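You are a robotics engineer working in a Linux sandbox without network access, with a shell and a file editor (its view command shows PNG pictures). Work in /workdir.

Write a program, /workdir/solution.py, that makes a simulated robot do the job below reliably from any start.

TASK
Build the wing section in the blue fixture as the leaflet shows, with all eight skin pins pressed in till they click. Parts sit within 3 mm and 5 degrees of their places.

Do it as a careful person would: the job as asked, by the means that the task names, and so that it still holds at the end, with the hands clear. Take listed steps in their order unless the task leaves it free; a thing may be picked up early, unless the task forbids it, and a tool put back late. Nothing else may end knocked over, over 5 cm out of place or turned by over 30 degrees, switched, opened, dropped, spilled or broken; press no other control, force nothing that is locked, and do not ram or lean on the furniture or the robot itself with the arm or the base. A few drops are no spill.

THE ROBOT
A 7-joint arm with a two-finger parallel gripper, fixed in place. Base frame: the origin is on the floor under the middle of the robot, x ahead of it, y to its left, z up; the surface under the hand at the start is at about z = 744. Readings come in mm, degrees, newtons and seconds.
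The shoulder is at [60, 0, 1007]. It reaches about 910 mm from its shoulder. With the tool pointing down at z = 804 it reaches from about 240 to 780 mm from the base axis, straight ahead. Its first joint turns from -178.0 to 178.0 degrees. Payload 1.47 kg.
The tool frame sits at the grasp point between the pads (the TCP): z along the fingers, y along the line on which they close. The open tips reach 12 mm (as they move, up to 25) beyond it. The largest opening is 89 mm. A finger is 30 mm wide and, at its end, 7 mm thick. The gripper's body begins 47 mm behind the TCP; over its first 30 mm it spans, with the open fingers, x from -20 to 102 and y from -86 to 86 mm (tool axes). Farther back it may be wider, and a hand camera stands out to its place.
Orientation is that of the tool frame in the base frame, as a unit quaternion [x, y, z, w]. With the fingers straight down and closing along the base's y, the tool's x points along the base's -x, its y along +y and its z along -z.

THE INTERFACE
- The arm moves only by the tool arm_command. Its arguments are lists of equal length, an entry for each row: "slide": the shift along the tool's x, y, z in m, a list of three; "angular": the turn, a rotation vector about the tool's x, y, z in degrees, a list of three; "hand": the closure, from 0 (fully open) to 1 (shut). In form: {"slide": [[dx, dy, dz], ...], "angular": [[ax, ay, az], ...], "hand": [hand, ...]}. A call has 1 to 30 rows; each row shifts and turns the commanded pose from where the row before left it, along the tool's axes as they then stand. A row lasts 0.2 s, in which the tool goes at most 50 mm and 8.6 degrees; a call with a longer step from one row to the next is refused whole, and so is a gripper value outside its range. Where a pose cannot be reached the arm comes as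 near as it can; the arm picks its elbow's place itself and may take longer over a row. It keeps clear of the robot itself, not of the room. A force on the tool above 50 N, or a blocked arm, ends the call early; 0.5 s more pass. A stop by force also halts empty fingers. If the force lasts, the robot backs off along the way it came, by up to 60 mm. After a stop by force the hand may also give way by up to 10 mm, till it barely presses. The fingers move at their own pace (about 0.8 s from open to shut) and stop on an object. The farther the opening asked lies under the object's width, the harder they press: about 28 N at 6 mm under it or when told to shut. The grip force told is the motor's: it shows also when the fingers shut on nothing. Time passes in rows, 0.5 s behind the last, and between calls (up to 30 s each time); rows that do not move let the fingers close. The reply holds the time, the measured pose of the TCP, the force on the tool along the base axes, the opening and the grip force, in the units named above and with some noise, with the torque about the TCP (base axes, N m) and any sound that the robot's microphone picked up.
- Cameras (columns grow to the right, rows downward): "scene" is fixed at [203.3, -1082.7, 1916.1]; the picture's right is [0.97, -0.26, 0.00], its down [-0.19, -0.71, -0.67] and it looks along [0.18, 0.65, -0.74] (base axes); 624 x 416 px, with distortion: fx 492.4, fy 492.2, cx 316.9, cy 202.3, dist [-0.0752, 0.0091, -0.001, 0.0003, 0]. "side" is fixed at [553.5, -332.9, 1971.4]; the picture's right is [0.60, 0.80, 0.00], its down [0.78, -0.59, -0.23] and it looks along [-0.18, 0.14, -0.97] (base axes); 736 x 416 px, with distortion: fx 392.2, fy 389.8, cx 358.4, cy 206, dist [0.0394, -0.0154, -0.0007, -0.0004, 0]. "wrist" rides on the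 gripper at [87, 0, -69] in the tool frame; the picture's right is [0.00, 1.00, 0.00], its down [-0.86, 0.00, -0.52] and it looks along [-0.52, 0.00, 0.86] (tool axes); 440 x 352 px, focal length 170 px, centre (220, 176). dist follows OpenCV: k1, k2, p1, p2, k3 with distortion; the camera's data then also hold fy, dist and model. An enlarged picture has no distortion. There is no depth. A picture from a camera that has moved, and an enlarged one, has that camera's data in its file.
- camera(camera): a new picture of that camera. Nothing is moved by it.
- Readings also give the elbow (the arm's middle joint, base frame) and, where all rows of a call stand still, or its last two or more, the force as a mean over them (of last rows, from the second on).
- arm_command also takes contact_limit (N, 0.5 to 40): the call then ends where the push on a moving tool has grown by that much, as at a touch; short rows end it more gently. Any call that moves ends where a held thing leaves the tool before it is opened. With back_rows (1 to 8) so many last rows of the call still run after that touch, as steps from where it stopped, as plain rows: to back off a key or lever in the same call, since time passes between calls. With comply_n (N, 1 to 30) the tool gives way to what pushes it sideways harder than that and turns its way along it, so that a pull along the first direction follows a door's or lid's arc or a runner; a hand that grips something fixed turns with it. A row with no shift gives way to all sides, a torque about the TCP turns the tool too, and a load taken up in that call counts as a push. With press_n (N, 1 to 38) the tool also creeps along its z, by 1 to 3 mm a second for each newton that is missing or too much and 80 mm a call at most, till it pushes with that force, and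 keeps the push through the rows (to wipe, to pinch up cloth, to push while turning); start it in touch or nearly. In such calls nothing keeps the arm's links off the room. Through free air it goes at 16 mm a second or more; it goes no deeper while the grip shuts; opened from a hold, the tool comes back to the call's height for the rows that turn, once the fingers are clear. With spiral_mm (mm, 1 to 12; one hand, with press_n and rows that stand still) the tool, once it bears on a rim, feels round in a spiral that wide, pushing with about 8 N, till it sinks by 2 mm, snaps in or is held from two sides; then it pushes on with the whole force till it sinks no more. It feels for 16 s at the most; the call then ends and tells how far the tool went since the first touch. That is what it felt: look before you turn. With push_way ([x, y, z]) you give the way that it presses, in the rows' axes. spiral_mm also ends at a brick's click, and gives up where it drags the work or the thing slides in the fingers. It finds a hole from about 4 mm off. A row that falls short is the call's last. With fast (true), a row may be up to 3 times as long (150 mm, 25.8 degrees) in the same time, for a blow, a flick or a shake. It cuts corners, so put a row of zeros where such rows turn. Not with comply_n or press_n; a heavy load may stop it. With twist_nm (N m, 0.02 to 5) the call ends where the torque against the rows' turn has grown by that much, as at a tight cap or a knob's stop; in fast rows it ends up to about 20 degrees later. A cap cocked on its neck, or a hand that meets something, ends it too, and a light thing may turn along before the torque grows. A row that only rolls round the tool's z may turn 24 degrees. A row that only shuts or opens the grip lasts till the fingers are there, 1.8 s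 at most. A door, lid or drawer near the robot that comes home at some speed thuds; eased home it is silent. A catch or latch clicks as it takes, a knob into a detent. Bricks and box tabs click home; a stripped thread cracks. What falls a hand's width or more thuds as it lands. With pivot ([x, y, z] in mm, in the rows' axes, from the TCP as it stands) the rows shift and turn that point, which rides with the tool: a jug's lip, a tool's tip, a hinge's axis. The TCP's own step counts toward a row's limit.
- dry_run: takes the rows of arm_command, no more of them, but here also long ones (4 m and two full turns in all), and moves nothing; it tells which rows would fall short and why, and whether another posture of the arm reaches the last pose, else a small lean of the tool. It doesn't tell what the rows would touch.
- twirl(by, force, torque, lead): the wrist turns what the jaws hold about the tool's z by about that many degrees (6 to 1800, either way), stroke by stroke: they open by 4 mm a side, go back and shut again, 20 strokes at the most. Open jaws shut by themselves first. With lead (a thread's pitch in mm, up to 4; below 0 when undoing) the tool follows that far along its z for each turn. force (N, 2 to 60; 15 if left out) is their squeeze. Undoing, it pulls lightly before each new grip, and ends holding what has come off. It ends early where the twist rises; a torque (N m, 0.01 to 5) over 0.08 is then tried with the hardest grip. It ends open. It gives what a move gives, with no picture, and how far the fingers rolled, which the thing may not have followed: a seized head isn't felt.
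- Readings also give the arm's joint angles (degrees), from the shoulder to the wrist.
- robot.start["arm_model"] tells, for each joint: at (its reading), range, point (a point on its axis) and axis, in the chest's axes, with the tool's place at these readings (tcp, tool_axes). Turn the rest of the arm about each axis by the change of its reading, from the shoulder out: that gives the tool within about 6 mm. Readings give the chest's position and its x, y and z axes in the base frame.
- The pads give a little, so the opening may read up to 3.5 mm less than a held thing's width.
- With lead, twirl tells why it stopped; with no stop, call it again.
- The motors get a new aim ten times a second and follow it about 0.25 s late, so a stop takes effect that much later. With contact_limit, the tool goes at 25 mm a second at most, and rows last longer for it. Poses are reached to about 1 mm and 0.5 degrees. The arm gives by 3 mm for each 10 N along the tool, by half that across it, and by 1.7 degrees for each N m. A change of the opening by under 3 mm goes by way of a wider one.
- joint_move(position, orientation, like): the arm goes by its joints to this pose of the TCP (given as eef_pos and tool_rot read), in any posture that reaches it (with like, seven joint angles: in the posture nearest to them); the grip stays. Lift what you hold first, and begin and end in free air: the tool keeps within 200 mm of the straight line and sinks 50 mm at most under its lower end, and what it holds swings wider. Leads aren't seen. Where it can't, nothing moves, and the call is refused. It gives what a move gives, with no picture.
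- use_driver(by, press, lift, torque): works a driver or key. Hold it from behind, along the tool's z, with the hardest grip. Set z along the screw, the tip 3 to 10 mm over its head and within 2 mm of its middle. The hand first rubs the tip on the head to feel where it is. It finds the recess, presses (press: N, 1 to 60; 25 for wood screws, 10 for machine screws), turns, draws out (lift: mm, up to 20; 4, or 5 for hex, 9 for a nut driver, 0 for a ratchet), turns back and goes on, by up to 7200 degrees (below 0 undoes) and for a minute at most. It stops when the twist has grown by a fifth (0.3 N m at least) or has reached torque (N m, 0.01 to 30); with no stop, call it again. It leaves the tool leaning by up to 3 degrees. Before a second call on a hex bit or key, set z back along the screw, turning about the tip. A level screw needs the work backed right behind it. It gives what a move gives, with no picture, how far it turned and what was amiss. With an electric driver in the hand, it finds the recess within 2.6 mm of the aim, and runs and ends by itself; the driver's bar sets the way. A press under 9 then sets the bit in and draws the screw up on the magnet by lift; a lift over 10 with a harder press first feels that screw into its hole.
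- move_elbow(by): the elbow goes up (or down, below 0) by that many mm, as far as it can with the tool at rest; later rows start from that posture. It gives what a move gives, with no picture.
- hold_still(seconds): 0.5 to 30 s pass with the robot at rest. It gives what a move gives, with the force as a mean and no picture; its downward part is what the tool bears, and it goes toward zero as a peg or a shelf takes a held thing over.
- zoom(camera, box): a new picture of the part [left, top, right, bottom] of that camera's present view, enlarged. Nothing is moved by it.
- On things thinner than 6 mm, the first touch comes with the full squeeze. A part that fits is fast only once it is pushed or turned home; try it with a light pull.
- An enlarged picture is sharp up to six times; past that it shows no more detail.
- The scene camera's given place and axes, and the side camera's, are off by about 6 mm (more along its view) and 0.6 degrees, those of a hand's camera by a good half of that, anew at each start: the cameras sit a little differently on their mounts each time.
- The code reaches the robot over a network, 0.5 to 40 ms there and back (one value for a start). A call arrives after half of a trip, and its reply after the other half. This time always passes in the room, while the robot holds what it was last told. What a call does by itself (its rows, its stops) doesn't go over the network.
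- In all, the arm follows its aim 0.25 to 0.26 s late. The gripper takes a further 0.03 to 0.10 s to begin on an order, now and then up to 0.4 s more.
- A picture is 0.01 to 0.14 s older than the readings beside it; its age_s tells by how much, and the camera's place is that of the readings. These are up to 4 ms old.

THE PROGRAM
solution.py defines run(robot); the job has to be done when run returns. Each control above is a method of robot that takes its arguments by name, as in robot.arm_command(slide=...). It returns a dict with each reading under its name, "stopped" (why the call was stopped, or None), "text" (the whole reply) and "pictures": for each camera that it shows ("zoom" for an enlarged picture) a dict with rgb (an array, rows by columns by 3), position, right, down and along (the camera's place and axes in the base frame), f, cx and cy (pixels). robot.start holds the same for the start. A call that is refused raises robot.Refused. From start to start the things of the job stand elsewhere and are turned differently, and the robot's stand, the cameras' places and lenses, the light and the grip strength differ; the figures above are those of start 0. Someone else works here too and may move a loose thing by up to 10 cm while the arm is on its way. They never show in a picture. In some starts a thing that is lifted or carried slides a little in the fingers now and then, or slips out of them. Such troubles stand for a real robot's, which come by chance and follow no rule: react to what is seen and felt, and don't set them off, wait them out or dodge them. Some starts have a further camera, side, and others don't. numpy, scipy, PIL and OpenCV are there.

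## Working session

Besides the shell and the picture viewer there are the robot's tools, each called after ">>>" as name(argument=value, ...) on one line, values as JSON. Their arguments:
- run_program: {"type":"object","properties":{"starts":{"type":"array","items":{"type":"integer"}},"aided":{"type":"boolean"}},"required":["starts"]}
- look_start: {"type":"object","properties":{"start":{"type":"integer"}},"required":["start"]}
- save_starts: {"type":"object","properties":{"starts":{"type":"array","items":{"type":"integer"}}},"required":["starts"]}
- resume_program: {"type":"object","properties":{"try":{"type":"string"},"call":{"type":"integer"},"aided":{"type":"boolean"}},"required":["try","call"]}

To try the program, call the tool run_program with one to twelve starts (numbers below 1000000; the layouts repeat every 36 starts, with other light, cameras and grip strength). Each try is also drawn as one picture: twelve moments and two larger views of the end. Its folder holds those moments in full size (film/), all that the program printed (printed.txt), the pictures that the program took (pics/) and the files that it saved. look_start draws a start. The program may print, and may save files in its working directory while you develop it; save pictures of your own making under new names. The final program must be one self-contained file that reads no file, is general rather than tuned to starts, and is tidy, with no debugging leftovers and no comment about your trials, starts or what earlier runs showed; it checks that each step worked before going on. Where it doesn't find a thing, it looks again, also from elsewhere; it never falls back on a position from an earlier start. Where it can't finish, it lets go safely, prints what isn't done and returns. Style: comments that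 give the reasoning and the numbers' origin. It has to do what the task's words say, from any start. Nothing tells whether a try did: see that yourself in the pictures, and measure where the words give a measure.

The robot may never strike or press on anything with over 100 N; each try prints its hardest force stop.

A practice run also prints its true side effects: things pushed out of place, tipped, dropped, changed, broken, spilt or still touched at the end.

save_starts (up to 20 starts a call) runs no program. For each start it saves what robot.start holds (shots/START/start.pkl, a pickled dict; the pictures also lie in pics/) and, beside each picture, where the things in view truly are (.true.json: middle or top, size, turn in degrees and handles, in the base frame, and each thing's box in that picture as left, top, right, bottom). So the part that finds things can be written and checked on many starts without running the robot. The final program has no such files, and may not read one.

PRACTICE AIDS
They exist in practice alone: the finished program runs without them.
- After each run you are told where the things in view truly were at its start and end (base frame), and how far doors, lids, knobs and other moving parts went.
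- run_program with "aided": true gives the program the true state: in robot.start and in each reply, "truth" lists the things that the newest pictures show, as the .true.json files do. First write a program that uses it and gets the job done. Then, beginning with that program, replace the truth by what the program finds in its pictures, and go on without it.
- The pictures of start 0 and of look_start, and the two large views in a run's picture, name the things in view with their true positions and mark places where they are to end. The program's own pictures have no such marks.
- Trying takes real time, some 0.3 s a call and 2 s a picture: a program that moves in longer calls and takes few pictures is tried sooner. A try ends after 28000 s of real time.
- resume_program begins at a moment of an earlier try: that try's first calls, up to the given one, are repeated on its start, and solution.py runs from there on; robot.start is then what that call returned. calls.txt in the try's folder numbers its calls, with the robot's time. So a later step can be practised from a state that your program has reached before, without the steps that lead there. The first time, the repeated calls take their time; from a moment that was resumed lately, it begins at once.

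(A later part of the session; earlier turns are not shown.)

>>> run_program(starts=[484,485,486,487,488,489,490,491,492,493,494,495])

```text
start 484: the program ran to its end; ended at 546 s after 417 calls; force stops 0; side effects: none; picture: runs/045_start484/film.png
truly, at the start (base frame, mm): wing rib middle [452.0, 238.0, 773.0], turned -90.0 degrees; wing rib middle [452.0, 204.0, 773.0], turned -90.0 degrees; wing rib middle [452.0, 170.0, 773.0], turned -90.0 degrees; wing rib middle [452.0, 136.0, 773.0], turned -90.0 degrees; wing rib middle [452.0, 102.0, 773.0], turned -90.0 degrees; wing spar middle [402.0, -273.0, 758.0], turned -10.0 degrees; stringer middle [519.0, 303.0, 746.0], turned -10.0 degrees; wing spar middle [394.0, -331.0, 758.0], turned 3.0 degrees; stringer middle [461.0, 400.0, 746.0], turned 159.0 degrees; skin panel middle [483.0, -441.0, 754.0], turned 4.0 degrees; skin pin middle [324.0, -552.0, 771.0], turned 0.0 degrees; skin pin middle [360.0, -552.0, 771.0], turned 0.0 degrees; skin pin middle [396.0, -552.0, 771.0], turned 0.0 degrees; skin pin middle [432.0, -552.0, 771.0], turned 0.0 degrees; skin pin middle [468.0, -552.0, 771.0], turned 0.0 degrees; skin pin middle [504.0, -552.0, 771.0], turned 0.0 degrees
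truly, at the end (base frame, mm): wing rib middle [463.0, 1.0, 777.0], turned -90.0 degrees; wing rib middle [463.0, -47.0, 777.0], turned -90.0 degrees; wing rib middle [463.0, -95.0, 777.0], turned -90.0 degrees; wing rib middle [463.0, -143.0, 777.0], turned -90.0 degrees; wing rib middle [462.0, -191.0, 777.0], turned -90.0 degrees; wing spar middle [390.0, -95.0, 784.0], turned -90.0 degrees; stringer middle [470.0, -95.0, 796.0], turned -90.0 degrees; wing spar middle [510.0, -95.0, 784.0], turned -90.0 degrees; stringer middle [430.0, -95.0, 796.0], turned 90.0 degrees; skin panel middle [450.0, -95.0, 817.0], turned -90.0 degrees; skin pin middle [510.0, -119.0, 817.0], turned 45.0 degrees; skin pin middle [390.0, -71.0, 816.0], turned 45.0 degrees; skin pin middle [510.0, -71.0, 817.0], turned 45.0 degrees; skin pin middle [390.0, -23.0, 817.0], turned 45.0 degrees; skin pin middle [510.0, -23.0, 817.0], turned 45.0 degrees; skin pin middle [390.0, -119.0, 817.0], turned 45.0 degrees
The wing section is built and all eight pins are home.

start 485: the program ran to its end; ended at 541 s after 415 calls; force stops 0; side effects: none; picture: runs/045_start485/film.png
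truly, at the start (base frame, mm): wing rib middle [223.0, 559.0, 773.0], turned -45.0 degrees; wing rib middle [247.0, 535.0, 773.0], turned -45.0 degrees; wing rib middle [271.0, 511.0, 773.0], turned -45.0 degrees; wing rib middle [295.0, 487.0, 773.0], turned -45.0 degrees; wing rib middle [319.0, 463.0, 773.0], turned -45.0 degrees; wing spar middle [604.0, 193.0, 758.0], turned 43.0 degrees; stringer middle [114.0, 706.0, 746.0], turned 34.0 degrees; wing spar middle [622.0, 156.0, 758.0], turned 45.0 degrees; stringer middle [202.0, 620.0, 746.0], turned 33.0 degrees; skin panel middle [711.0, 101.0, 754.0], turned -139.0 degrees; skin pin middle [690.0, -91.0, 771.0], turned 45.0 degrees; skin pin middle [716.0, -65.0, 771.0], turned 45.0 degrees; skin pin middle [741.0, -40.0, 771.0], turned 45.0 degrees; skin pin middle [767.0, -14.0, 771.0], turned 45.0 degrees; skin pin middle [792.0, 11.0, 771.0], turned 45.0 degrees; skin pin middle [817.0, 37.0, 771.0], turned 45.0 degrees
truly, at the end (base frame, mm): wing rib middle [397.0, 398.0, 777.0], turned -45.0 degrees; wing rib middle [431.0, 364.0, 777.0], turned -45.0 degrees; wing rib middle [465.0, 331.0, 777.0], turned -45.0 degrees; wing rib middle [499.0, 297.0, 777.0], turned -45.0 degrees; wing rib middle [533.0, 262.0, 777.0], turned -45.0 degrees; wing spar middle [499.0, 364.0, 784.0], turned -45.0 degrees; stringer middle [443.0, 307.0, 796.0], turned 135.0 degrees; wing spar middle [413.0, 279.0, 784.0], turned -45.0 degrees; stringer middle [471.0, 336.0, 796.0], turned -45.0 degrees; skin panel middle [456.0, 321.0, 817.0], turned 135.0 degrees; skin pin middle [482.0, 381.0, 817.0], turned 90.0 degrees; skin pin middle [363.0, 330.0, 817.0], turned 45.0 degrees; skin pin middle [448.0, 415.0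, 817.0], turned 44.0 degrees; skin pin middle [396.0, 296.0, 817.0], turned 90.0 degrees; skin pin middle [516.0, 347.0, 817.0], turned 89.0 degrees; skin pin middle [430.0, 262.0, 817.0], turned 90.0 degrees
The wing section is built and all eight pins are home.

start 486: the program ran to its end; ended at 546 s after 412 calls; force stops 0; side effects: none; picture: runs/045_start486/film.png
truly, at the start (base frame, mm): wing rib middle [402.0, 338.0, 773.0], turned -90.0 degrees; wing rib middle [402.0, 304.0, 773.0], turned -90.0 degrees; wing rib middle [402.0, 270.0, 773.0], turned -90.0 degrees; wing rib middle [402.0, 236.0, 773.0], turned -90.0 degrees; wing rib middle [402.0, 202.0, 773.0], turned -90.0 degrees; wing spar middle [368.0, -171.0, 758.0], turned 7.0 degrees; stringer middle [446.0, 402.0, 746.0], turned -4.0 degrees; wing spar middle [418.0, -240.0, 758.0], turned 0.0 degrees; stringer middle [504.0, 478.0, 746.0], turned -19.0 degrees; skin panel middle [404.0, -351.0, 754.0], turned -3.0 degrees; skin pin middle [274.0, -452.0, 771.0], turned 0.0 degrees; skin pin middle [310.0, -452.0, 771.0], turned 0.0 degrees; skin pin middle [346.0, -452.0, 771.0], turned 0.0 degrees; skin pin middle [382.0, -452.0, 771.0], turned 0.0 degrees; skin pin middle [418.0, -452.0, 771.0], turned 0.0 degrees; skin pin middle [454.0, -452.0, 771.0], turned 0.0 degrees
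truly, at the end (base frame, mm): wing rib middle [412.0, 101.0, 777.0], turned -90.0 degrees; wing rib middle [412.0, 53.0, 777.0], turned -90.0 degrees; wing rib middle [413.0, 5.0, 777.0], turned -90.0 degrees; wing rib middle [412.0, -43.0, 777.0], turned -90.0 degrees; wing rib middle [412.0, -91.0, 777.0], turned -90.0 degrees; wing spar middle [340.0, 5.0, 784.0], turned -90.0 degrees; stringer middle [420.0, 5.0, 796.0], turned 90.0 degrees; wing spar middle [460.0, 5.0, 784.0], turned 90.0 degrees; stringer middle [380.0, 5.0, 796.0], turned 90.0 degrees; skin panel middle [400.0, 5.0, 817.0], turned 90.0 degrees; skin pin middle [340.0, -67.0, 816.0], turned 45.0 degrees; skin pin middle [460.0, -67.0, 816.0], turned 45.0 degrees; skin pin middle [340.0, -19.0, 817.0], turned 45.0 degrees; skin pin middle [460.0, -19.0, 817.0], turned 45.0 degrees; skin pin middle [340.0, 29.0, 817.0], turned 45.0 degrees; skin pin middle [460.0, 29.0, 817.0], turned 45.0 degrees
The wing section is built and all eight pins are home.

start 487: the program ran to its end; ended at 548 s after 411 calls; force stops 0; side effects: none; picture: runs/045_start487/film.png
truly, at the start (base frame, mm): wing rib middle [452.0, 388.0, 773.0], turned -90.0 degrees; wing rib middle [452.0, 354.0, 773.0], turned -90.0 degrees; wing rib middle [452.0, 320.0, 773.0], turned -90.0 degrees; wing rib middle [452.0, 286.0, 773.0], turned -90.0 degrees; wing rib middle [454.0, 252.0, 773.0], turned -90.0 degrees; wing spar middle [509.0, -113.0, 758.0], turned 3.0 degrees; stringer middle [506.0, 425.0, 746.0], turned 0.0 degrees; wing spar middle [472.0, -166.0, 758.0], turned -3.0 degrees; stringer middle [462.0, 525.0, 746.0], turned -7.0 degrees; skin panel middle [432.0, -289.0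, 754.0], turned -5.0 degrees; skin pin middle [324.0, -402.0, 771.0], turned 0.0 degrees; skin pin middle [360.0, -402.0, 771.0], turned 0.0 degrees; skin pin middle [396.0, -402.0, 771.0], turned 0.0 degrees; skin pin middle [432.0, -402.0, 771.0], turned 0.0 degrees; skin pin middle [468.0, -402.0, 771.0], turned 0.0 degrees; skin pin middle [504.0, -402.0, 771.0], turned 0.0 degrees
truly, at the end (base frame, mm): wing rib middle [463.0, 151.0, 777.0], turned -90.0 degrees; wing rib middle [463.0, 103.0, 777.0], turned -90.0 degrees; wing rib middle [463.0, 55.0, 777.0], turned -90.0 degrees; wing rib middle [463.0, 7.0, 777.0], turned -90.0 degrees; wing rib middle [463.0, -41.0, 777.0], turned -90.0 degrees; wing spar middle [390.0, 54.0, 784.0], turned 90.0 degrees; stringer middle [430.0, 54.0, 796.0], turned -90.0 degrees; wing spar middle [510.0, 55.0, 784.0], turned 90.0 degrees; stringer middle [471.0, 55.0, 796.0], turned 90.0 degrees; skin panel middle [450.0, 55.0, 817.0], turned 90.0 degrees; skin pin middle [391.0, -18.0, 817.0], turned 45.0 degrees; skin pin middle [510.0, -17.0, 817.0], turned 45.0 degrees; skin pin middle [510.0, 31.0, 817.0], turned 45.0 degrees; skin pin middle [390.0, 126.0, 817.0], turned 45.0 degrees; skin pin middle [510.0, 127.0, 817.0], turned 45.0 degrees; skin pin middle [510.0, 79.0, 817.0], turned 45.0 degrees
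The wing section is built and all eight pins are home.

start 488: the program ran to its end; ended at 541 s after 411 calls; force stops 0; side effects: none; picture: runs/045_start488/film.png
truly, at the start (base frame, mm): wing rib middle [452.0, 388.0, 773.0], turned -90.0 degrees; wing rib middle [452.0, 354.0, 773.0], turned -90.0 degrees; wing rib middle [452.0, 320.0, 773.0], turned -90.0 degrees; wing rib middle [452.0, 286.0, 773.0], turned -90.0 degrees; wing rib middle [453.0, 252.0, 773.0], turned -90.0 degrees; wing spar middle [304.0, 15.0, 758.0], turned -84.0 degrees; stringer middle [588.0, 558.0, 746.0], turned 14.0 degrees; wing spar middle [456.0, -144.0, 758.0], turned 173.0 degrees; stringer middle [536.0, 436.0, 746.0], turned -7.0 degrees; skin panel middle [475.0, -284.0, 754.0], turned 175.0 degrees; skin pin middle [324.0, -402.0, 771.0], turned 0.0 degrees; skin pin middle [360.0, -402.0, 771.0], turned 0.0 degrees; skin pin middle [396.0, -402.0, 771.0], turned 0.0 degrees; skin pin middle [432.0, -402.0, 771.0], turned 0.0 degrees; skin pin middle [468.0, -402.0, 771.0], turned 0.0 degrees; skin pin middle [504.0, -402.0, 771.0], turned 0.0 degrees
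truly, at the end (base frame, mm): wing rib middle [462.0, 151.0, 777.0], turned -90.0 degrees; wing rib middle [463.0, 103.0, 777.0], turned -90.0 degrees; wing rib middle [463.0, 55.0, 777.0], turned -90.0 degrees; wing rib middle [462.0, 7.0, 777.0], turned -90.0 degrees; wing rib middle [462.0, -41.0, 777.0], turned -90.0 degrees; wing spar middle [390.0, 55.0, 784.0], turned 90.0 degrees; stringer middle [430.0, 55.0, 796.0], turned -90.0 degrees; wing spar middle [510.0, 55.0, 784.0], turned -90.0 degrees; stringer middle [470.0, 55.0, 796.0], turned 90.0 degrees; skin panel middle [450.0, 55.0, 817.0], turned -90.0 degrees; skin pin middle [390.0, -17.0, 817.0], turned 45.0 degrees; skin pin middle [510.0, -17.0, 817.0], turned 45.0 degrees; skin pin middle [510.0, 31.0, 817.0], turned 45.0 degrees; skin pin middle [390.0, 127.0, 817.0], turned 45.0 degrees; skin pin middle [510.0, 127.0, 817.0], turned 45.0 degrees; skin pin middle [510.0, 79.0, 817.0], turned 45.0 degrees
The wing section is built and all eight pins are home.

start 489: the program ran to its end; ended at 582 s after 447 calls; force stops 0; side effects: none; picture: runs/045_start489/film.png
truly, at the start (base frame, mm): wing rib middle [223.0, 559.0, 773.0], turned -45.0 degrees; wing rib middle [247.0, 535.0, 773.0], turned -45.0 degrees; wing rib middle [271.0, 511.0, 773.0], turned -45.0 degrees; wing rib middle [295.0, 487.0, 773.0], turned -45.0 degrees; wing rib middle [319.0, 463.0, 773.0], turned -45.0 degrees; wing spar middle [586.0, 202.0, 758.0], turned 45.0 degrees; stringer middle [160.0, 601.0, 746.0], turned 47.0 degrees; wing spar middle [600.0, 146.0, 758.0], turned 40.0 degrees; stringer middle [116.0, 653.0, 746.0], turned -138.0 degrees; skin panel middle [728.0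, 103.0, 754.0], turned 50.0 degrees; skin pin middle [690.0, -91.0, 771.0], turned 45.0 degrees; skin pin middle [716.0, -65.0, 771.0], turned 45.0 degrees; skin pin middle [741.0, -40.0, 771.0], turned 45.0 degrees; skin pin middle [767.0, -14.0, 771.0], turned 45.0 degrees; skin pin middle [792.0, 11.0, 771.0], turned 45.0 degrees; skin pin middle [817.0, 37.0, 771.0], turned 45.0 degrees
truly, at the end (base frame, mm): wing rib middle [431.0, 365.0, 777.0], turned -45.0 degrees; wing rib middle [397.0, 398.0, 777.0], turned -45.0 degrees; wing rib middle [465.0, 331.0, 777.0], turned -45.0 degrees; wing rib middle [499.0, 296.0, 777.0], turned -45.0 degrees; wing rib middle [533.0, 263.0, 777.0], turned -45.0 degrees; wing spar middle [414.0, 279.0, 784.0], turned -45.0 degrees; stringer middle [470.0, 336.0, 796.0], turned -45.0 degrees; wing spar middle [499.0, 364.0, 784.0], turned -45.0 degrees; stringer middle [442.0, 308.0, 796.0], turned 135.0 degrees; skin panel middle [456.0, 321.0, 817.0], turned -45.0 degrees; skin pin middle [482.0, 381.0, 817.0], turned 90.0 degrees; skin pin middle [363.0, 330.0, 817.0], turned 45.0 degrees; skin pin middle [448.0, 415.0, 817.0], turned 45.0 degrees; skin pin middle [516.0, 347.0, 817.0], turned 90.0 degrees; skin pin middle [397.0, 296.0, 817.0], turned 20.0 degrees; skin pin middle [431.0, 263.0, 817.0], turned 90.0 degrees
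Trying again: stopped on the way: the held thing left the tool; the commanded pose is now the measured one
The wing section is built and all eight pins are home.

start 490: the program ran to its end; ended at 668 s after 519 calls; force stops 0; side effects: none; picture: runs/045_start490/film.png
truly, at the start (base frame, mm): wing rib middle [402.0, 338.0, 773.0], turned -90.0 degrees; wing rib middle [402.0, 304.0, 773.0], turned -90.0 degrees; wing rib middle [402.0, 270.0, 773.0], turned -90.0 degrees; wing rib middle [402.0, 236.0, 773.0], turned -90.0 degrees; wing rib middle [402.0, 202.0, 773.0], turned -90.0 degrees; wing spar middle [367.0, -200.0, 758.0], turned -4.0 degrees; stringer middle [461.0, 388.0, 746.0], turned 5.0 degrees; wing spar middle [596.0, -508.0, 758.0], turned 177.0 degrees; stringer middle [435.0, 476.0, 746.0], turned 24.0 degrees; skin panel middle [445.0, -323.0, 754.0], turned -173.0 degrees; skin pin middle [274.0, -452.0, 771.0], turned 0.0 degrees; skin pin middle [310.0, -452.0, 771.0], turned 0.0 degrees; skin pin middle [346.0, -452.0, 771.0], turned 0.0 degrees; skin pin middle [382.0, -452.0, 771.0], turned 0.0 degrees; skin pin middle [418.0, -452.0, 771.0], turned 0.0 degrees; skin pin middle [454.0, -452.0, 771.0], turned 0.0 degrees
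truly, at the end (base frame, mm): wing rib middle [412.0, 53.0, 777.0], turned -90.0 degrees; wing rib middle [412.0, 5.0, 777.0], turned -90.0 degrees; wing rib middle [412.0, -43.0, 777.0], turned -90.0 degrees; wing rib middle [412.0, 101.0, 777.0], turned -90.0 degrees; wing rib middle [413.0, -91.0, 777.0], turned -90.0 degrees; wing spar middle [460.0, 5.0, 784.0], turned 90.0 degrees; stringer middle [380.0, 4.0, 796.0], turned 90.0 degrees; wing spar middle [340.0, 5.0, 784.0], turned 90.0 degrees; stringer middle [420.0, 5.0, 796.0], turned 90.0 degrees; skin panel middle [400.0, 5.0, 817.0], turned -90.0 degrees; skin pin middle [340.0, -67.0, 817.0], turned 45.0 degrees; skin pin middle [460.0, -67.0, 817.0], turned 45.0 degrees; skin pin middle [340.0, -19.0, 817.0], turned 45.0 degrees; skin pin middle [460.0, -19.0, 817.0], turned 45.0 degrees; skin pin middle [340.0, 29.0, 817.0], turned 45.0 degrees; skin pin middle [460.0, 29.0, 817.0], turned 45.0 degrees
Trying again: the rib slipped out of the fingers
Trying again: the spar slipped out of the fingers
Trying again: the fingers met something on the way down to a stringer
The wing section is built and all eight pins are home.

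start 491: the program ran to its end; ended at 681 s after 531 calls; force stops 0; side effects: none; picture: runs/045_start491/film.png
truly, at the start (base frame, mm): wing rib middle [452.0, 288.0, 773.0], turned -90.0 degrees; wing rib middle [452.0, 254.0, 773.0], turned -90.0 degrees; wing rib middle [452.0, 220.0, 773.0], turned -90.0 degrees; wing rib middle [452.0, 186.0, 773.0], turned -90.0 degrees; wing rib middle [452.0, 152.0, 773.0], turned -90.0 degrees; wing spar middle [461.0, -211.0, 758.0], turned 1.0 degrees; stringer middle [601.0, 352.0, 746.0], turned -180.0 degrees; wing spar middle [486.0, -253.0, 758.0], turned 5.0 degrees; stringer middle [430.0, 431.0, 746.0], turned -169.0 degrees; skin panel middle [553.0, -389.0, 754.0], turned -174.0 degrees; skin pin middle [324.0, -502.0, 771.0], turned 0.0 degrees; skin pin middle [360.0, -502.0, 771.0], turned 0.0 degrees; skin pin middle [396.0, -502.0, 771.0], turned 0.0 degrees; skin pin middle [432.0, -502.0, 771.0], turned 0.0 degrees; skin pin middle [468.0, -502.0, 771.0], turned 0.0 degrees; skin pin middle [504.0, -502.0, 771.0], turned 0.0 degrees
truly, at the end (base frame, mm): wing rib middle [463.0, 3.0, 777.0], turned -90.0 degrees; wing rib middle [463.0, -45.0, 777.0], turned -90.0 degrees; wing rib middle [463.0, -93.0, 777.0], turned -90.0 degrees; wing rib middle [463.0, 51.0, 777.0], turned -90.0 degrees; wing rib middle [463.0, -141.0, 777.0], turned -90.0 degrees; wing spar middle [391.0, -45.0, 784.0], turned -90.0 degrees; stringer middle [470.0, -45.0, 796.0], turned 90.0 degrees; wing spar middle [511.0, -45.0, 784.0], turned -90.0 degrees; stringer middle [431.0, -45.0, 796.0], turned 90.0 degrees; skin panel middle [450.0, -45.0, 817.0], turned 90.0 degrees; skin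 pin middle [510.0, -117.0, 817.0], turned 45.0 degrees; skin pin middle [391.0, -69.0, 817.0], turned 45.0 degrees; skin pin middle [511.0, -69.0, 817.0], turned 45.0 degrees; skin pin middle [391.0, -21.0, 817.0], turned 45.0 degrees; skin pin middle [511.0, -21.0, 817.0], turned 45.0 degrees; skin pin middle [391.0, 27.0, 817.0], turned 45.0 degrees
Trying again: the rib slipped out of the fingers
Trying again: the rib slipped out of the fingers
Trying again: the rib slipped out of the fingers
The wing section is built and all eight pins are home.

start 492: the program ran to its end; ended at 549 s after 416 calls; force stops 0; side effects: none; picture: runs/045_start492/film.png
truly, at the start (base frame, mm): wing rib middle [452.0, 288.0, 773.0], turned -90.0 degrees; wing rib middle [452.0, 254.0, 773.0], turned -90.0 degrees; wing rib middle [452.0, 220.0, 773.0], turned -90.0 degrees; wing rib middle [452.0, 186.0, 773.0], turned -90.0 degrees; wing rib middle [452.0, 152.0, 773.0], turned -90.0 degrees; wing spar middle [468.0, -243.0, 758.0], turned -2.0 degrees; stringer middle [551.0, 338.0, 746.0], turned 9.0 degrees; wing spar middle [450.0, -279.0, 758.0], turned 0.0 degrees; stringer middle [446.0, 413.0, 746.0], turned 6.0 degrees; skin panel middle [452.0, -392.0, 754.0], turned 3.0 degrees; skin pin middle [324.0, -502.0, 771.0], turned 0.0 degrees; skin pin middle [360.0, -502.0, 771.0], turned 0.0 degrees; skin pin middle [396.0, -502.0, 771.0], turned 0.0 degrees; skin pin middle [432.0, -502.0, 771.0], turned 0.0 degrees; skin pin middle [468.0, -502.0, 771.0], turned 0.0 degrees; skin pin middle [504.0, -502.0, 771.0], turned 0.0 degrees
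truly, at the end (base frame, mm): wing rib middle [463.0, 51.0, 777.0], turned -90.0 degrees; wing rib middle [463.0, 3.0, 777.0], turned -90.0 degrees; wing rib middle [463.0, -45.0, 777.0], turned -90.0 degrees; wing rib middle [463.0, -93.0, 777.0], turned -90.0 degrees; wing rib middle [463.0, -141.0, 777.0], turned -90.0 degrees; wing spar middle [390.0, -45.0, 784.0], turned -90.0 degrees; stringer middle [470.0, -45.0, 796.0], turned -90.0 degrees; wing spar middle [510.0, -45.0, 784.0], turned 90.0 degrees; stringer middle [431.0, -45.0, 796.0], turned -90.0 degrees; skin panel middle [450.0, -45.0, 817.0], turned -90.0 degrees; skin pin middle [510.0, -117.0, 817.0], turned 45.0 degrees; skin pin middle [390.0, -69.0, 817.0], turned 45.0 degrees; skin pin middle [510.0, -69.0, 817.0], turned 45.0 degrees; skin pin middle [390.0, -21.0, 817.0], turned 45.0 degrees; skin pin middle [510.0, -20.0, 817.0], turned 45.0 degrees; skin pin middle [390.0, 27.0, 817.0], turned 45.0 degrees
The wing section is built and all eight pins are home.

start 493: the program ran to its end; ended at 540 s after 417 calls; force stops 0; side effects: none; picture: runs/045_start493/film.png
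truly, at the start (base frame, mm): wing rib middle [187.0, 594.0, 773.0], turned -45.0 degrees; wing rib middle [211.0, 570.0, 773.0], turned -45.0 degrees; wing rib middle [235.0, 546.0, 773.0], turned -45.0 degrees; wing rib middle [259.0, 522.0, 773.0], turned -45.0 degrees; wing rib middle [283.0, 498.0, 773.0], turned -45.0 degrees; wing spar middle [540.0, 217.0, 758.0], turned 42.0 degrees; stringer middle [376.0, 619.0, 746.0], turned 133.0 degrees; wing spar middle [528.0, 152.0, 758.0], turned -134.0 degrees; stringer middle [121.0, 673.0, 746.0], turned 59.0 degrees; skin panel middle [731.0, 190.0, 754.0], turned 38.0 degrees; skin pin middle [655.0, -55.0, 771.0], turned 45.0 degrees; skin pin middle [680.0, -30.0, 771.0], turned 45.0 degrees; skin pin middle [706.0, -4.0, 771.0], turned 45.0 degrees; skin pin middle [731.0, 21.0, 771.0], turned 45.0 degrees; skin pin middle [757.0, 47.0, 771.0], turned 45.0 degrees; skin pin middle [782.0, 72.0, 771.0], turned 45.0 degrees
truly, at the end (base frame, mm): wing rib middle [362.0, 434.0, 777.0], turned -45.0 degrees; wing rib middle [396.0, 400.0, 777.0], turned -45.0 degrees; wing rib middle [430.0, 366.0, 777.0], turned -45.0 degrees; wing rib middle [463.0, 332.0, 777.0], turned -45.0 degrees; wing rib middle [497.0, 298.0, 777.0], turned -45.0 degrees; wing spar middle [378.0, 315.0, 784.0], turned -45.0 degrees; stringer middle [407.0, 343.0, 796.0], turned 135.0 degrees; wing spar middle [463.0, 399.0, 784.0], turned 135.0 degrees; stringer middle [435.0, 371.0, 796.0], turned -45.0 degrees; skin panel middle [421.0, 357.0, 817.0], turned -45.0 degrees; skin pin middle [361.0, 332.0, 817.0], turned 90.0 degrees; skin pin middle [446.0, 416.0, 817.0], turned 45.0 degrees; skin pin middle [327.0, 366.0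, 817.0], turned 44.0 degrees; skin pin middle [413.0, 450.0, 817.0], turned 44.0 degrees; skin pin middle [480.0, 382.0, 817.0], turned 90.0 degrees; skin pin middle [395.0, 298.0, 817.0], turned 90.0 degrees
The wing section is built and all eight pins are home.

start 494: the program ran to its end; ended at 551 s after 420 calls; force stops 0; side effects: none; picture: runs/045_start494/film.png
truly, at the start (base frame, mm): wing rib middle [452.0, 338.0, 773.0], turned -90.0 degrees; wing rib middle [452.0, 304.0, 773.0], turned -90.0 degrees; wing rib middle [452.0, 270.0, 773.0], turned -90.0 degrees; wing rib middle [452.0, 236.0, 773.0], turned -90.0 degrees; wing rib middle [452.0, 202.0, 773.0], turned -90.0 degrees; wing spar middle [402.0, -171.0, 758.0], turned 8.0 degrees; stringer middle [437.0, 389.0, 746.0], turned 173.0 degrees; wing spar middle [437.0, -219.0, 758.0], turned 0.0 degrees; stringer middle [518.0, 449.0, 746.0], turned -7.0 degrees; skin panel middle [493.0, -336.0, 754.0], turned -4.0 degrees; skin pin middle [324.0, -452.0, 771.0], turned 0.0 degrees; skin pin middle [360.0, -452.0, 771.0], turned 0.0 degrees; skin pin middle [396.0, -452.0, 771.0], turned 0.0 degrees; skin pin middle [432.0, -452.0, 771.0], turned 0.0 degrees; skin pin middle [468.0, -452.0, 771.0], turned 0.0 degrees; skin pin middle [504.0, -452.0, 771.0], turned 0.0 degrees
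truly, at the end (base frame, mm): wing rib middle [463.0, 101.0, 777.0], turned -90.0 degrees; wing rib middle [463.0, 53.0, 777.0], turned -90.0 degrees; wing rib middle [463.0, 5.0, 777.0], turned -90.0 degrees; wing rib middle [463.0, -43.0, 777.0], turned -90.0 degrees; wing rib middle [463.0, -91.0, 777.0], turned -90.0 degrees; wing spar middle [390.0, 5.0, 784.0], turned -90.0 degrees; stringer middle [430.0, 5.0, 796.0], turned -90.0 degrees; wing spar middle [510.0, 5.0, 784.0], turned 90.0 degrees; stringer middle [470.0, 5.0, 796.0], turned 90.0 degrees; skin panel middle [450.0, 5.0, 817.0], turned 90.0 degrees; skin pin middle [390.0, -67.0, 816.0], turned 45.0 degrees; skin pin middle [510.0, -67.0, 817.0], turned 45.0 degrees; skin pin middle [390.0, -19.0, 817.0], turned 45.0 degrees; skin pin middle [510.0, -19.0, 817.0], turned 45.0 degrees; skin pin middle [510.0, 29.0, 817.0], turned 45.0 degrees; skin pin middle [510.0, 77.0, 817.0], turned 45.0 degrees
The wing section is built and all eight pins are home.

start 495: the program ran to its end; ended at 555 s after 428 calls; force stops 0; side effects: none; picture: runs/045_start495/film.png
truly, at the start (base frame, mm): wing rib middle [222.0, 559.0, 773.0], turned -45.0 degrees; wing rib middle [246.0, 535.0, 773.0], turned -45.0 degrees; wing rib middle [270.0, 511.0, 773.0], turned -45.0 degrees; wing rib middle [295.0, 487.0, 773.0], turned -45.0 degrees; wing rib middle [315.0, 459.0, 773.0], turned -45.0 degrees; wing spar middle [573.0, 182.0, 758.0], turned 44.0 degrees; stringer middle [149.0, 621.0, 746.0], turned 63.0 degrees; wing spar middle [598.0, 135.0, 758.0], turned 49.0 degrees; stringer middle [45.0, 652.0, 746.0], turned 52.0 degrees; skin panel middle [706.0, 83.0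, 754.0], turned 40.0 degrees; skin pin middle [690.0, -91.0, 771.0], turned 45.0 degrees; skin pin middle [716.0, -65.0, 771.0], turned 45.0 degrees; skin pin middle [741.0, -40.0, 771.0], turned 45.0 degrees; skin pin middle [767.0, -14.0, 771.0], turned 45.0 degrees; skin pin middle [792.0, 11.0, 771.0], turned 45.0 degrees; skin pin middle [817.0, 37.0, 771.0], turned 45.0 degrees
truly, at the end (base frame, mm): wing rib middle [397.0, 399.0, 777.0], turned -45.0 degrees; wing rib middle [431.0, 365.0, 777.0], turned -45.0 degrees; wing rib middle [465.0, 331.0, 777.0], turned -45.0 degrees; wing rib middle [499.0, 297.0, 777.0], turned -45.0 degrees; wing rib middle [533.0, 263.0, 777.0], turned -45.0 degrees; wing spar middle [414.0, 280.0, 784.0], turned 135.0 degrees; stringer middle [471.0, 336.0, 796.0], turned -45.0 degrees; wing spar middle [499.0, 364.0, 784.0], turned -45.0 degrees; stringer middle [442.0, 308.0, 796.0], turned -45.0 degrees; skin panel middle [456.0, 322.0, 817.0], turned -45.0 degrees; skin pin middle [482.0, 381.0, 817.0], turned 90.0 degrees; skin pin middle [363.0, 331.0, 817.0], turned 45.0 degrees; skin pin middle [448.0, 415.0, 817.0], turned 45.0 degrees; skin pin middle [516.0, 348.0, 817.0], turned 90.0 degrees; skin pin middle [397.0, 297.0, 817.0], turned 46.0 degrees; skin pin middle [431.0, 263.0, 817.0], turned 90.0 degrees
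The wing section is built and all eight pins are home.
```

```bash
cd /workdir && cmp solution.py old/solution_final_2230.py && cmp solution.py runs/045_start495/solution.py && echo "final file = file that ran"; export OMP_NUM_THREADS=1 OPENBLAS_NUM_THREADS=1; python3 dev/w6.py 045; cat runs/045_*/printed.txt | sort | uniq -c; grep -c "Trying" runs/045_*/printed.txt; grep -n -i -E "#DEV|devlog|truth|open\(|pickle|imwrite" solution.py; ls runs/045_start490; python3 - <<'EOF'
import numpy as np
# true end places as reported: skin (x,y,turn); ribs; spars; stringers; pins
D={484:((450,-95,-90),[(463,1),(463,-47),(463,-95),(463,-143),(462,-191)],[(390,-95),(510,-95)],[(470,-95),(430,-95)],[(510,-119),(390,-71),(510,-71),(390,-23),(510,-23),(390,-119)]),
485:((456,321,135),[(397,398),(431,364),(465,331),(499,297),(533,262)],[(499,364),(413,279)],[(443,307),(471,336)],[(482,381),(363,330),(448,415),(396,296),(516,347),(430,262)]),
486:((400,5,90),[(412,101),(412,53),(413,5),(412,-43),(412,-91)],[(340,5),(460,5)],[(420,5),(380,5)],[(340,-67),(460,-67),(340,-19),(460,-19),(340,29),(460,29)]),
487:((450,55,90),[(463,151),(463,103),(463,55),(463,7),(463,-41)],[(390,54),(510,55)],[(430,54),(471,55)],[(391,-18),(510,-17),(510,31),(390,126),(510,127),(510,79)]),
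488:((450,55,-90),[(462,151),(463,103),(463,55),(462,7),(462,-41)],[(390,55),(510,55)],[(430,55),(470,55)],[(390,-17),(510,-17),(510,31),(390,127),(510,127),(510,79)]),
489:((456,321,-45),[(431,365),(397,398),(465,331),(499,296),(533,263)],[(414,279),(499,364)],[(470,336),(442,308)],[(482,381),(363,330),(448,415),(516,347),(397,296),(431,263)]),
490:((400,5,-90),[(412,53),(412,5),(412,-43),(412,101),(413,-91)],[(460,5),(340,5)],[(380,4),(420,5)],[(340,-67),(460,-67),(340,-19),(460,-19),(340,29),(460,29)]),
491:((450,-45,90),[(463,3),(463,-45),(463,-93),(463,51),(463,-141)],[(391,-45),(511,-45)],[(470,-45),(431,-45)],[(510,-117),(391,-69),(511,-69),(391,-21),(511,-21),(391,27)]),
492:((450,-45,-90),[(463,51),(463,3),(463,-45),(463,-93),(463,-141)],[(390,-45),(510,-45)],[(470,-45),(431,-45)],[(510,-117),(390,-69),(510,-69),(390,-21),(510,-20),(390,27)]),
493:((421,357,-45),[(362,434),(396,400),(430,366),(463,332),(497,298)],[(378,315),(463,399)],[(407,343),(435,371)],[(361,332),(446,416),(327,366),(413,450),(480,382),(395,298)]),
494:((450,5,90),[(463,101),(463,53),(463,5),(463,-43),(463,-91)],[(390,5),(510,5)],[(430,5),(470,5)],[(390,-67),(510,-67),(390,-19),(510,-19),(510,29),(510,77)]),
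495:((456,322,-45),[(397,399),(431,365),(465,331),(499,297),(533,263)],[(414,280),(499,364)],[(471,336),(442,308)],[(482,381),(363,331),(448,415),(516,348),(397,297),(431,263)])}
seats=[[(12.5,y) for y in (-96,-48,0,48,96)],[(60,0),(-60,0)],[(20,0),(-20,0)],[(x,y) for x in (60,-60) for y in (-72,-24,24,72)]]
for k,(s,*groups) in D.items():
    a=np.radians(s[2]%180-90); R=np.array([[np.cos(a),np.sin(a)],[-np.sin(a),np.cos(a)]])
    print(k,[round(max(min(np.linalg.norm(R@(np.array(p)-s[:2])-q) for q in S) for p in g),1) for g,S in zip(groups,seats)])
EOF
```

```text
final file = file that ran
     12 The wing section is built and all eight pins are home.
      1 Trying again: stopped on the way: the held thing left the tool; the commanded pose is now the measured one
      1 Trying again: the fingers met something on the way down to a stringer
      4 Trying again: the rib slipped out of the fingers
      1 Trying again: the spar slipped out of the fingers
runs/045_start484/printed.txt:0
runs/045_start485/printed.txt:0
runs/045_start486/printed.txt:0
runs/045_start487/printed.txt:0
runs/045_start488/printed.txt:0
runs/045_start489/printed.txt:1
runs/045_start490/printed.txt:3
runs/045_start491/printed.txt:3
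runs/045_start492/printed.txt:0
runs/045_start493/printed.txt:0
runs/045_start494/printed.txt:0
runs/045_start495/printed.txt:0
calls.txt
film
film.png
pics
printed.txt
solution.py
484 [np.float64(0.5), np.float64(0.0), np.float64(0.0), np.float64(0.0)]
485 [np.float64(1.2), np.float64(0.8), np.float64(1.2), np.float64(0.8)]
486 [np.float64(0.5), np.float64(0.0), np.float64(0.0), np.float64(0.0)]
487 [np.float64(0.5), np.float64(1.0), np.float64(1.0), np.float64(1.4)]
488 [np.float64(0.5), np.float64(0.0), np.float64(0.0), np.float64(0.0)]
489 [np.float64(1.2), np.float64(0.8), np.float64(1.2), np.float64(1.5)]
490 [np.float64(0.5), np.float64(0.0), np.float64(1.0), np.float64(0.0)]
491 [np.float64(0.5), np.float64(1.0), np.float64(1.0), np.float64(1.0)]
492 [np.float64(0.5), np.float64(0.0), np.float64(1.0), np.float64(1.0)]
493 [np.float64(0.8), np.float64(0.7), np.float64(0.2), np.float64(0.8)]
494 [np.float64(0.5), np.float64(0.0), np.float64(0.0), np.float64(0.0)]
495 [np.float64(0.3), np.float64(0.7), np.float64(0.9), np.float64(0.8)]
```

View /workdir/pics/s1.png

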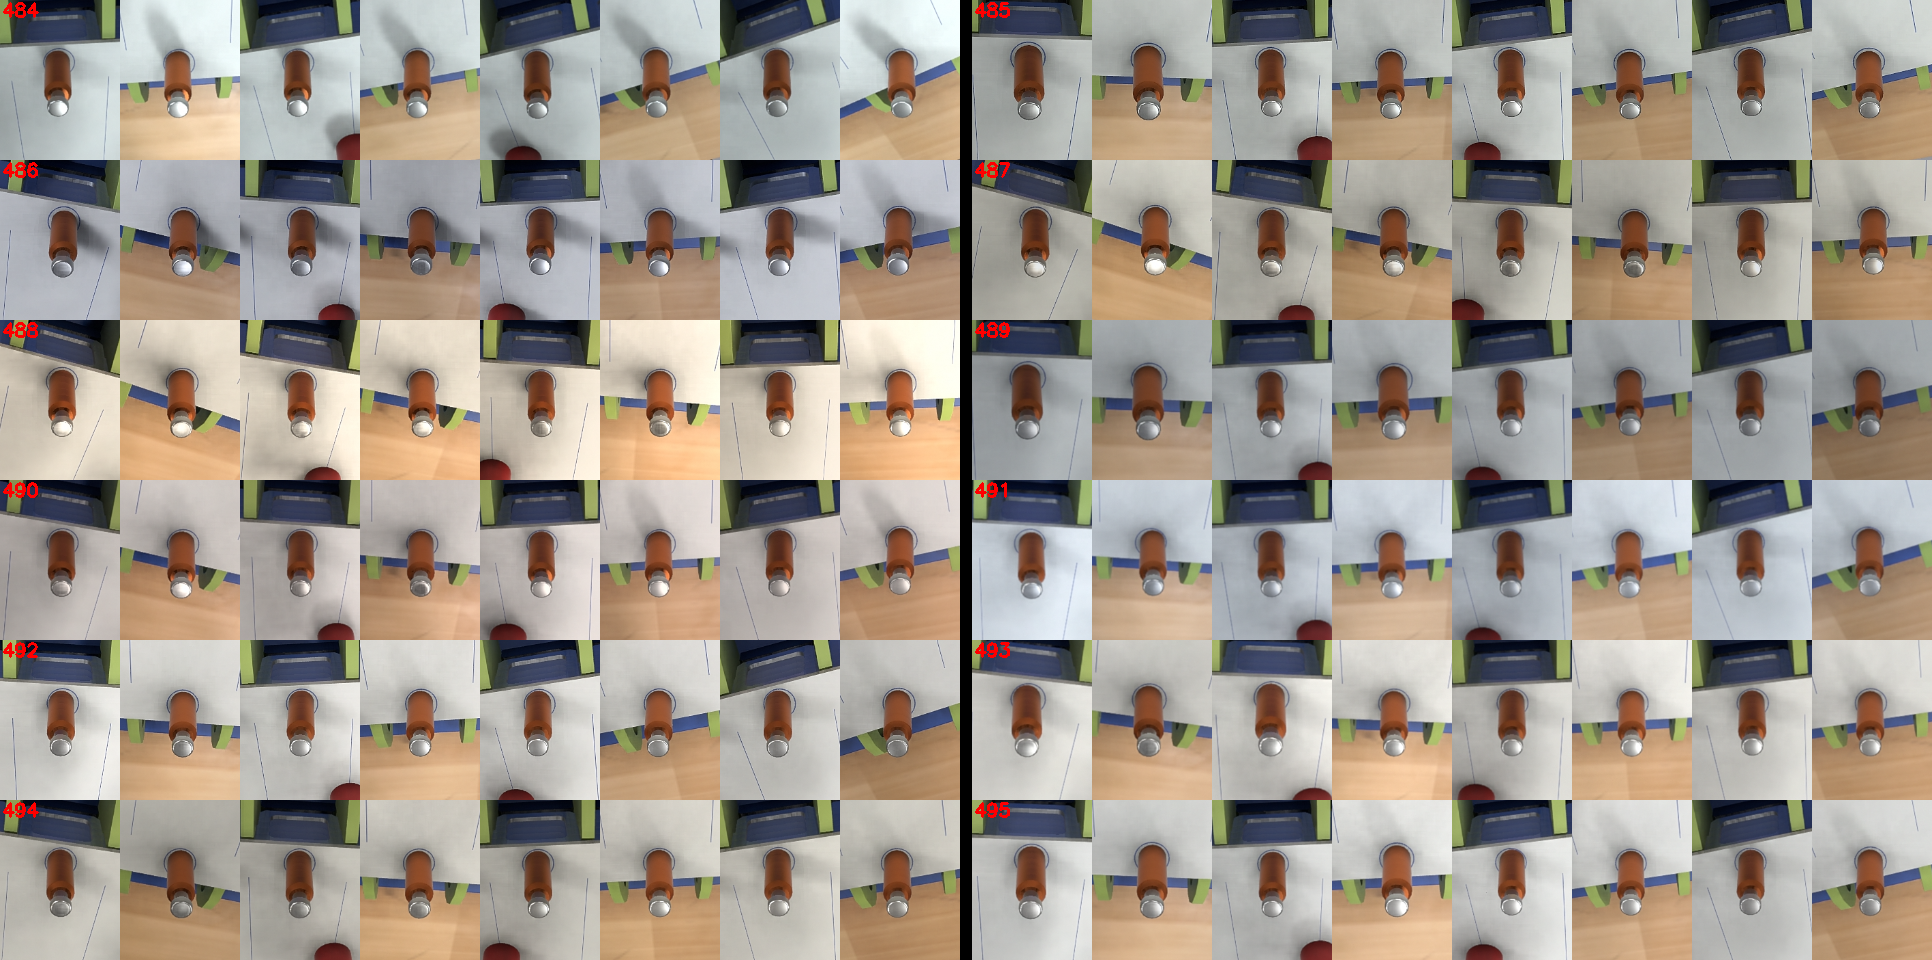

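View /workdir/runs/045_start490/film.png

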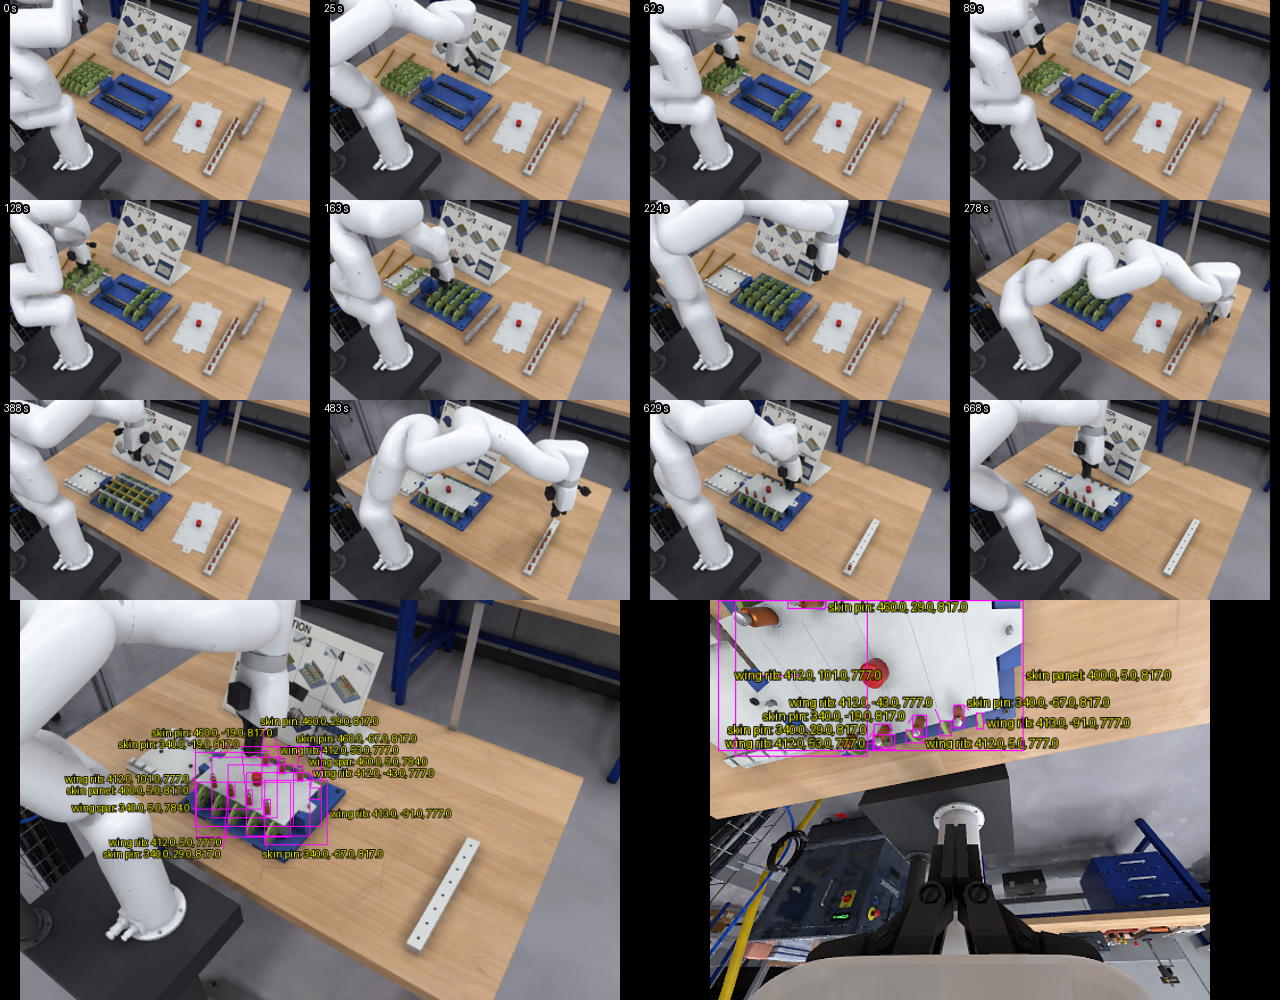

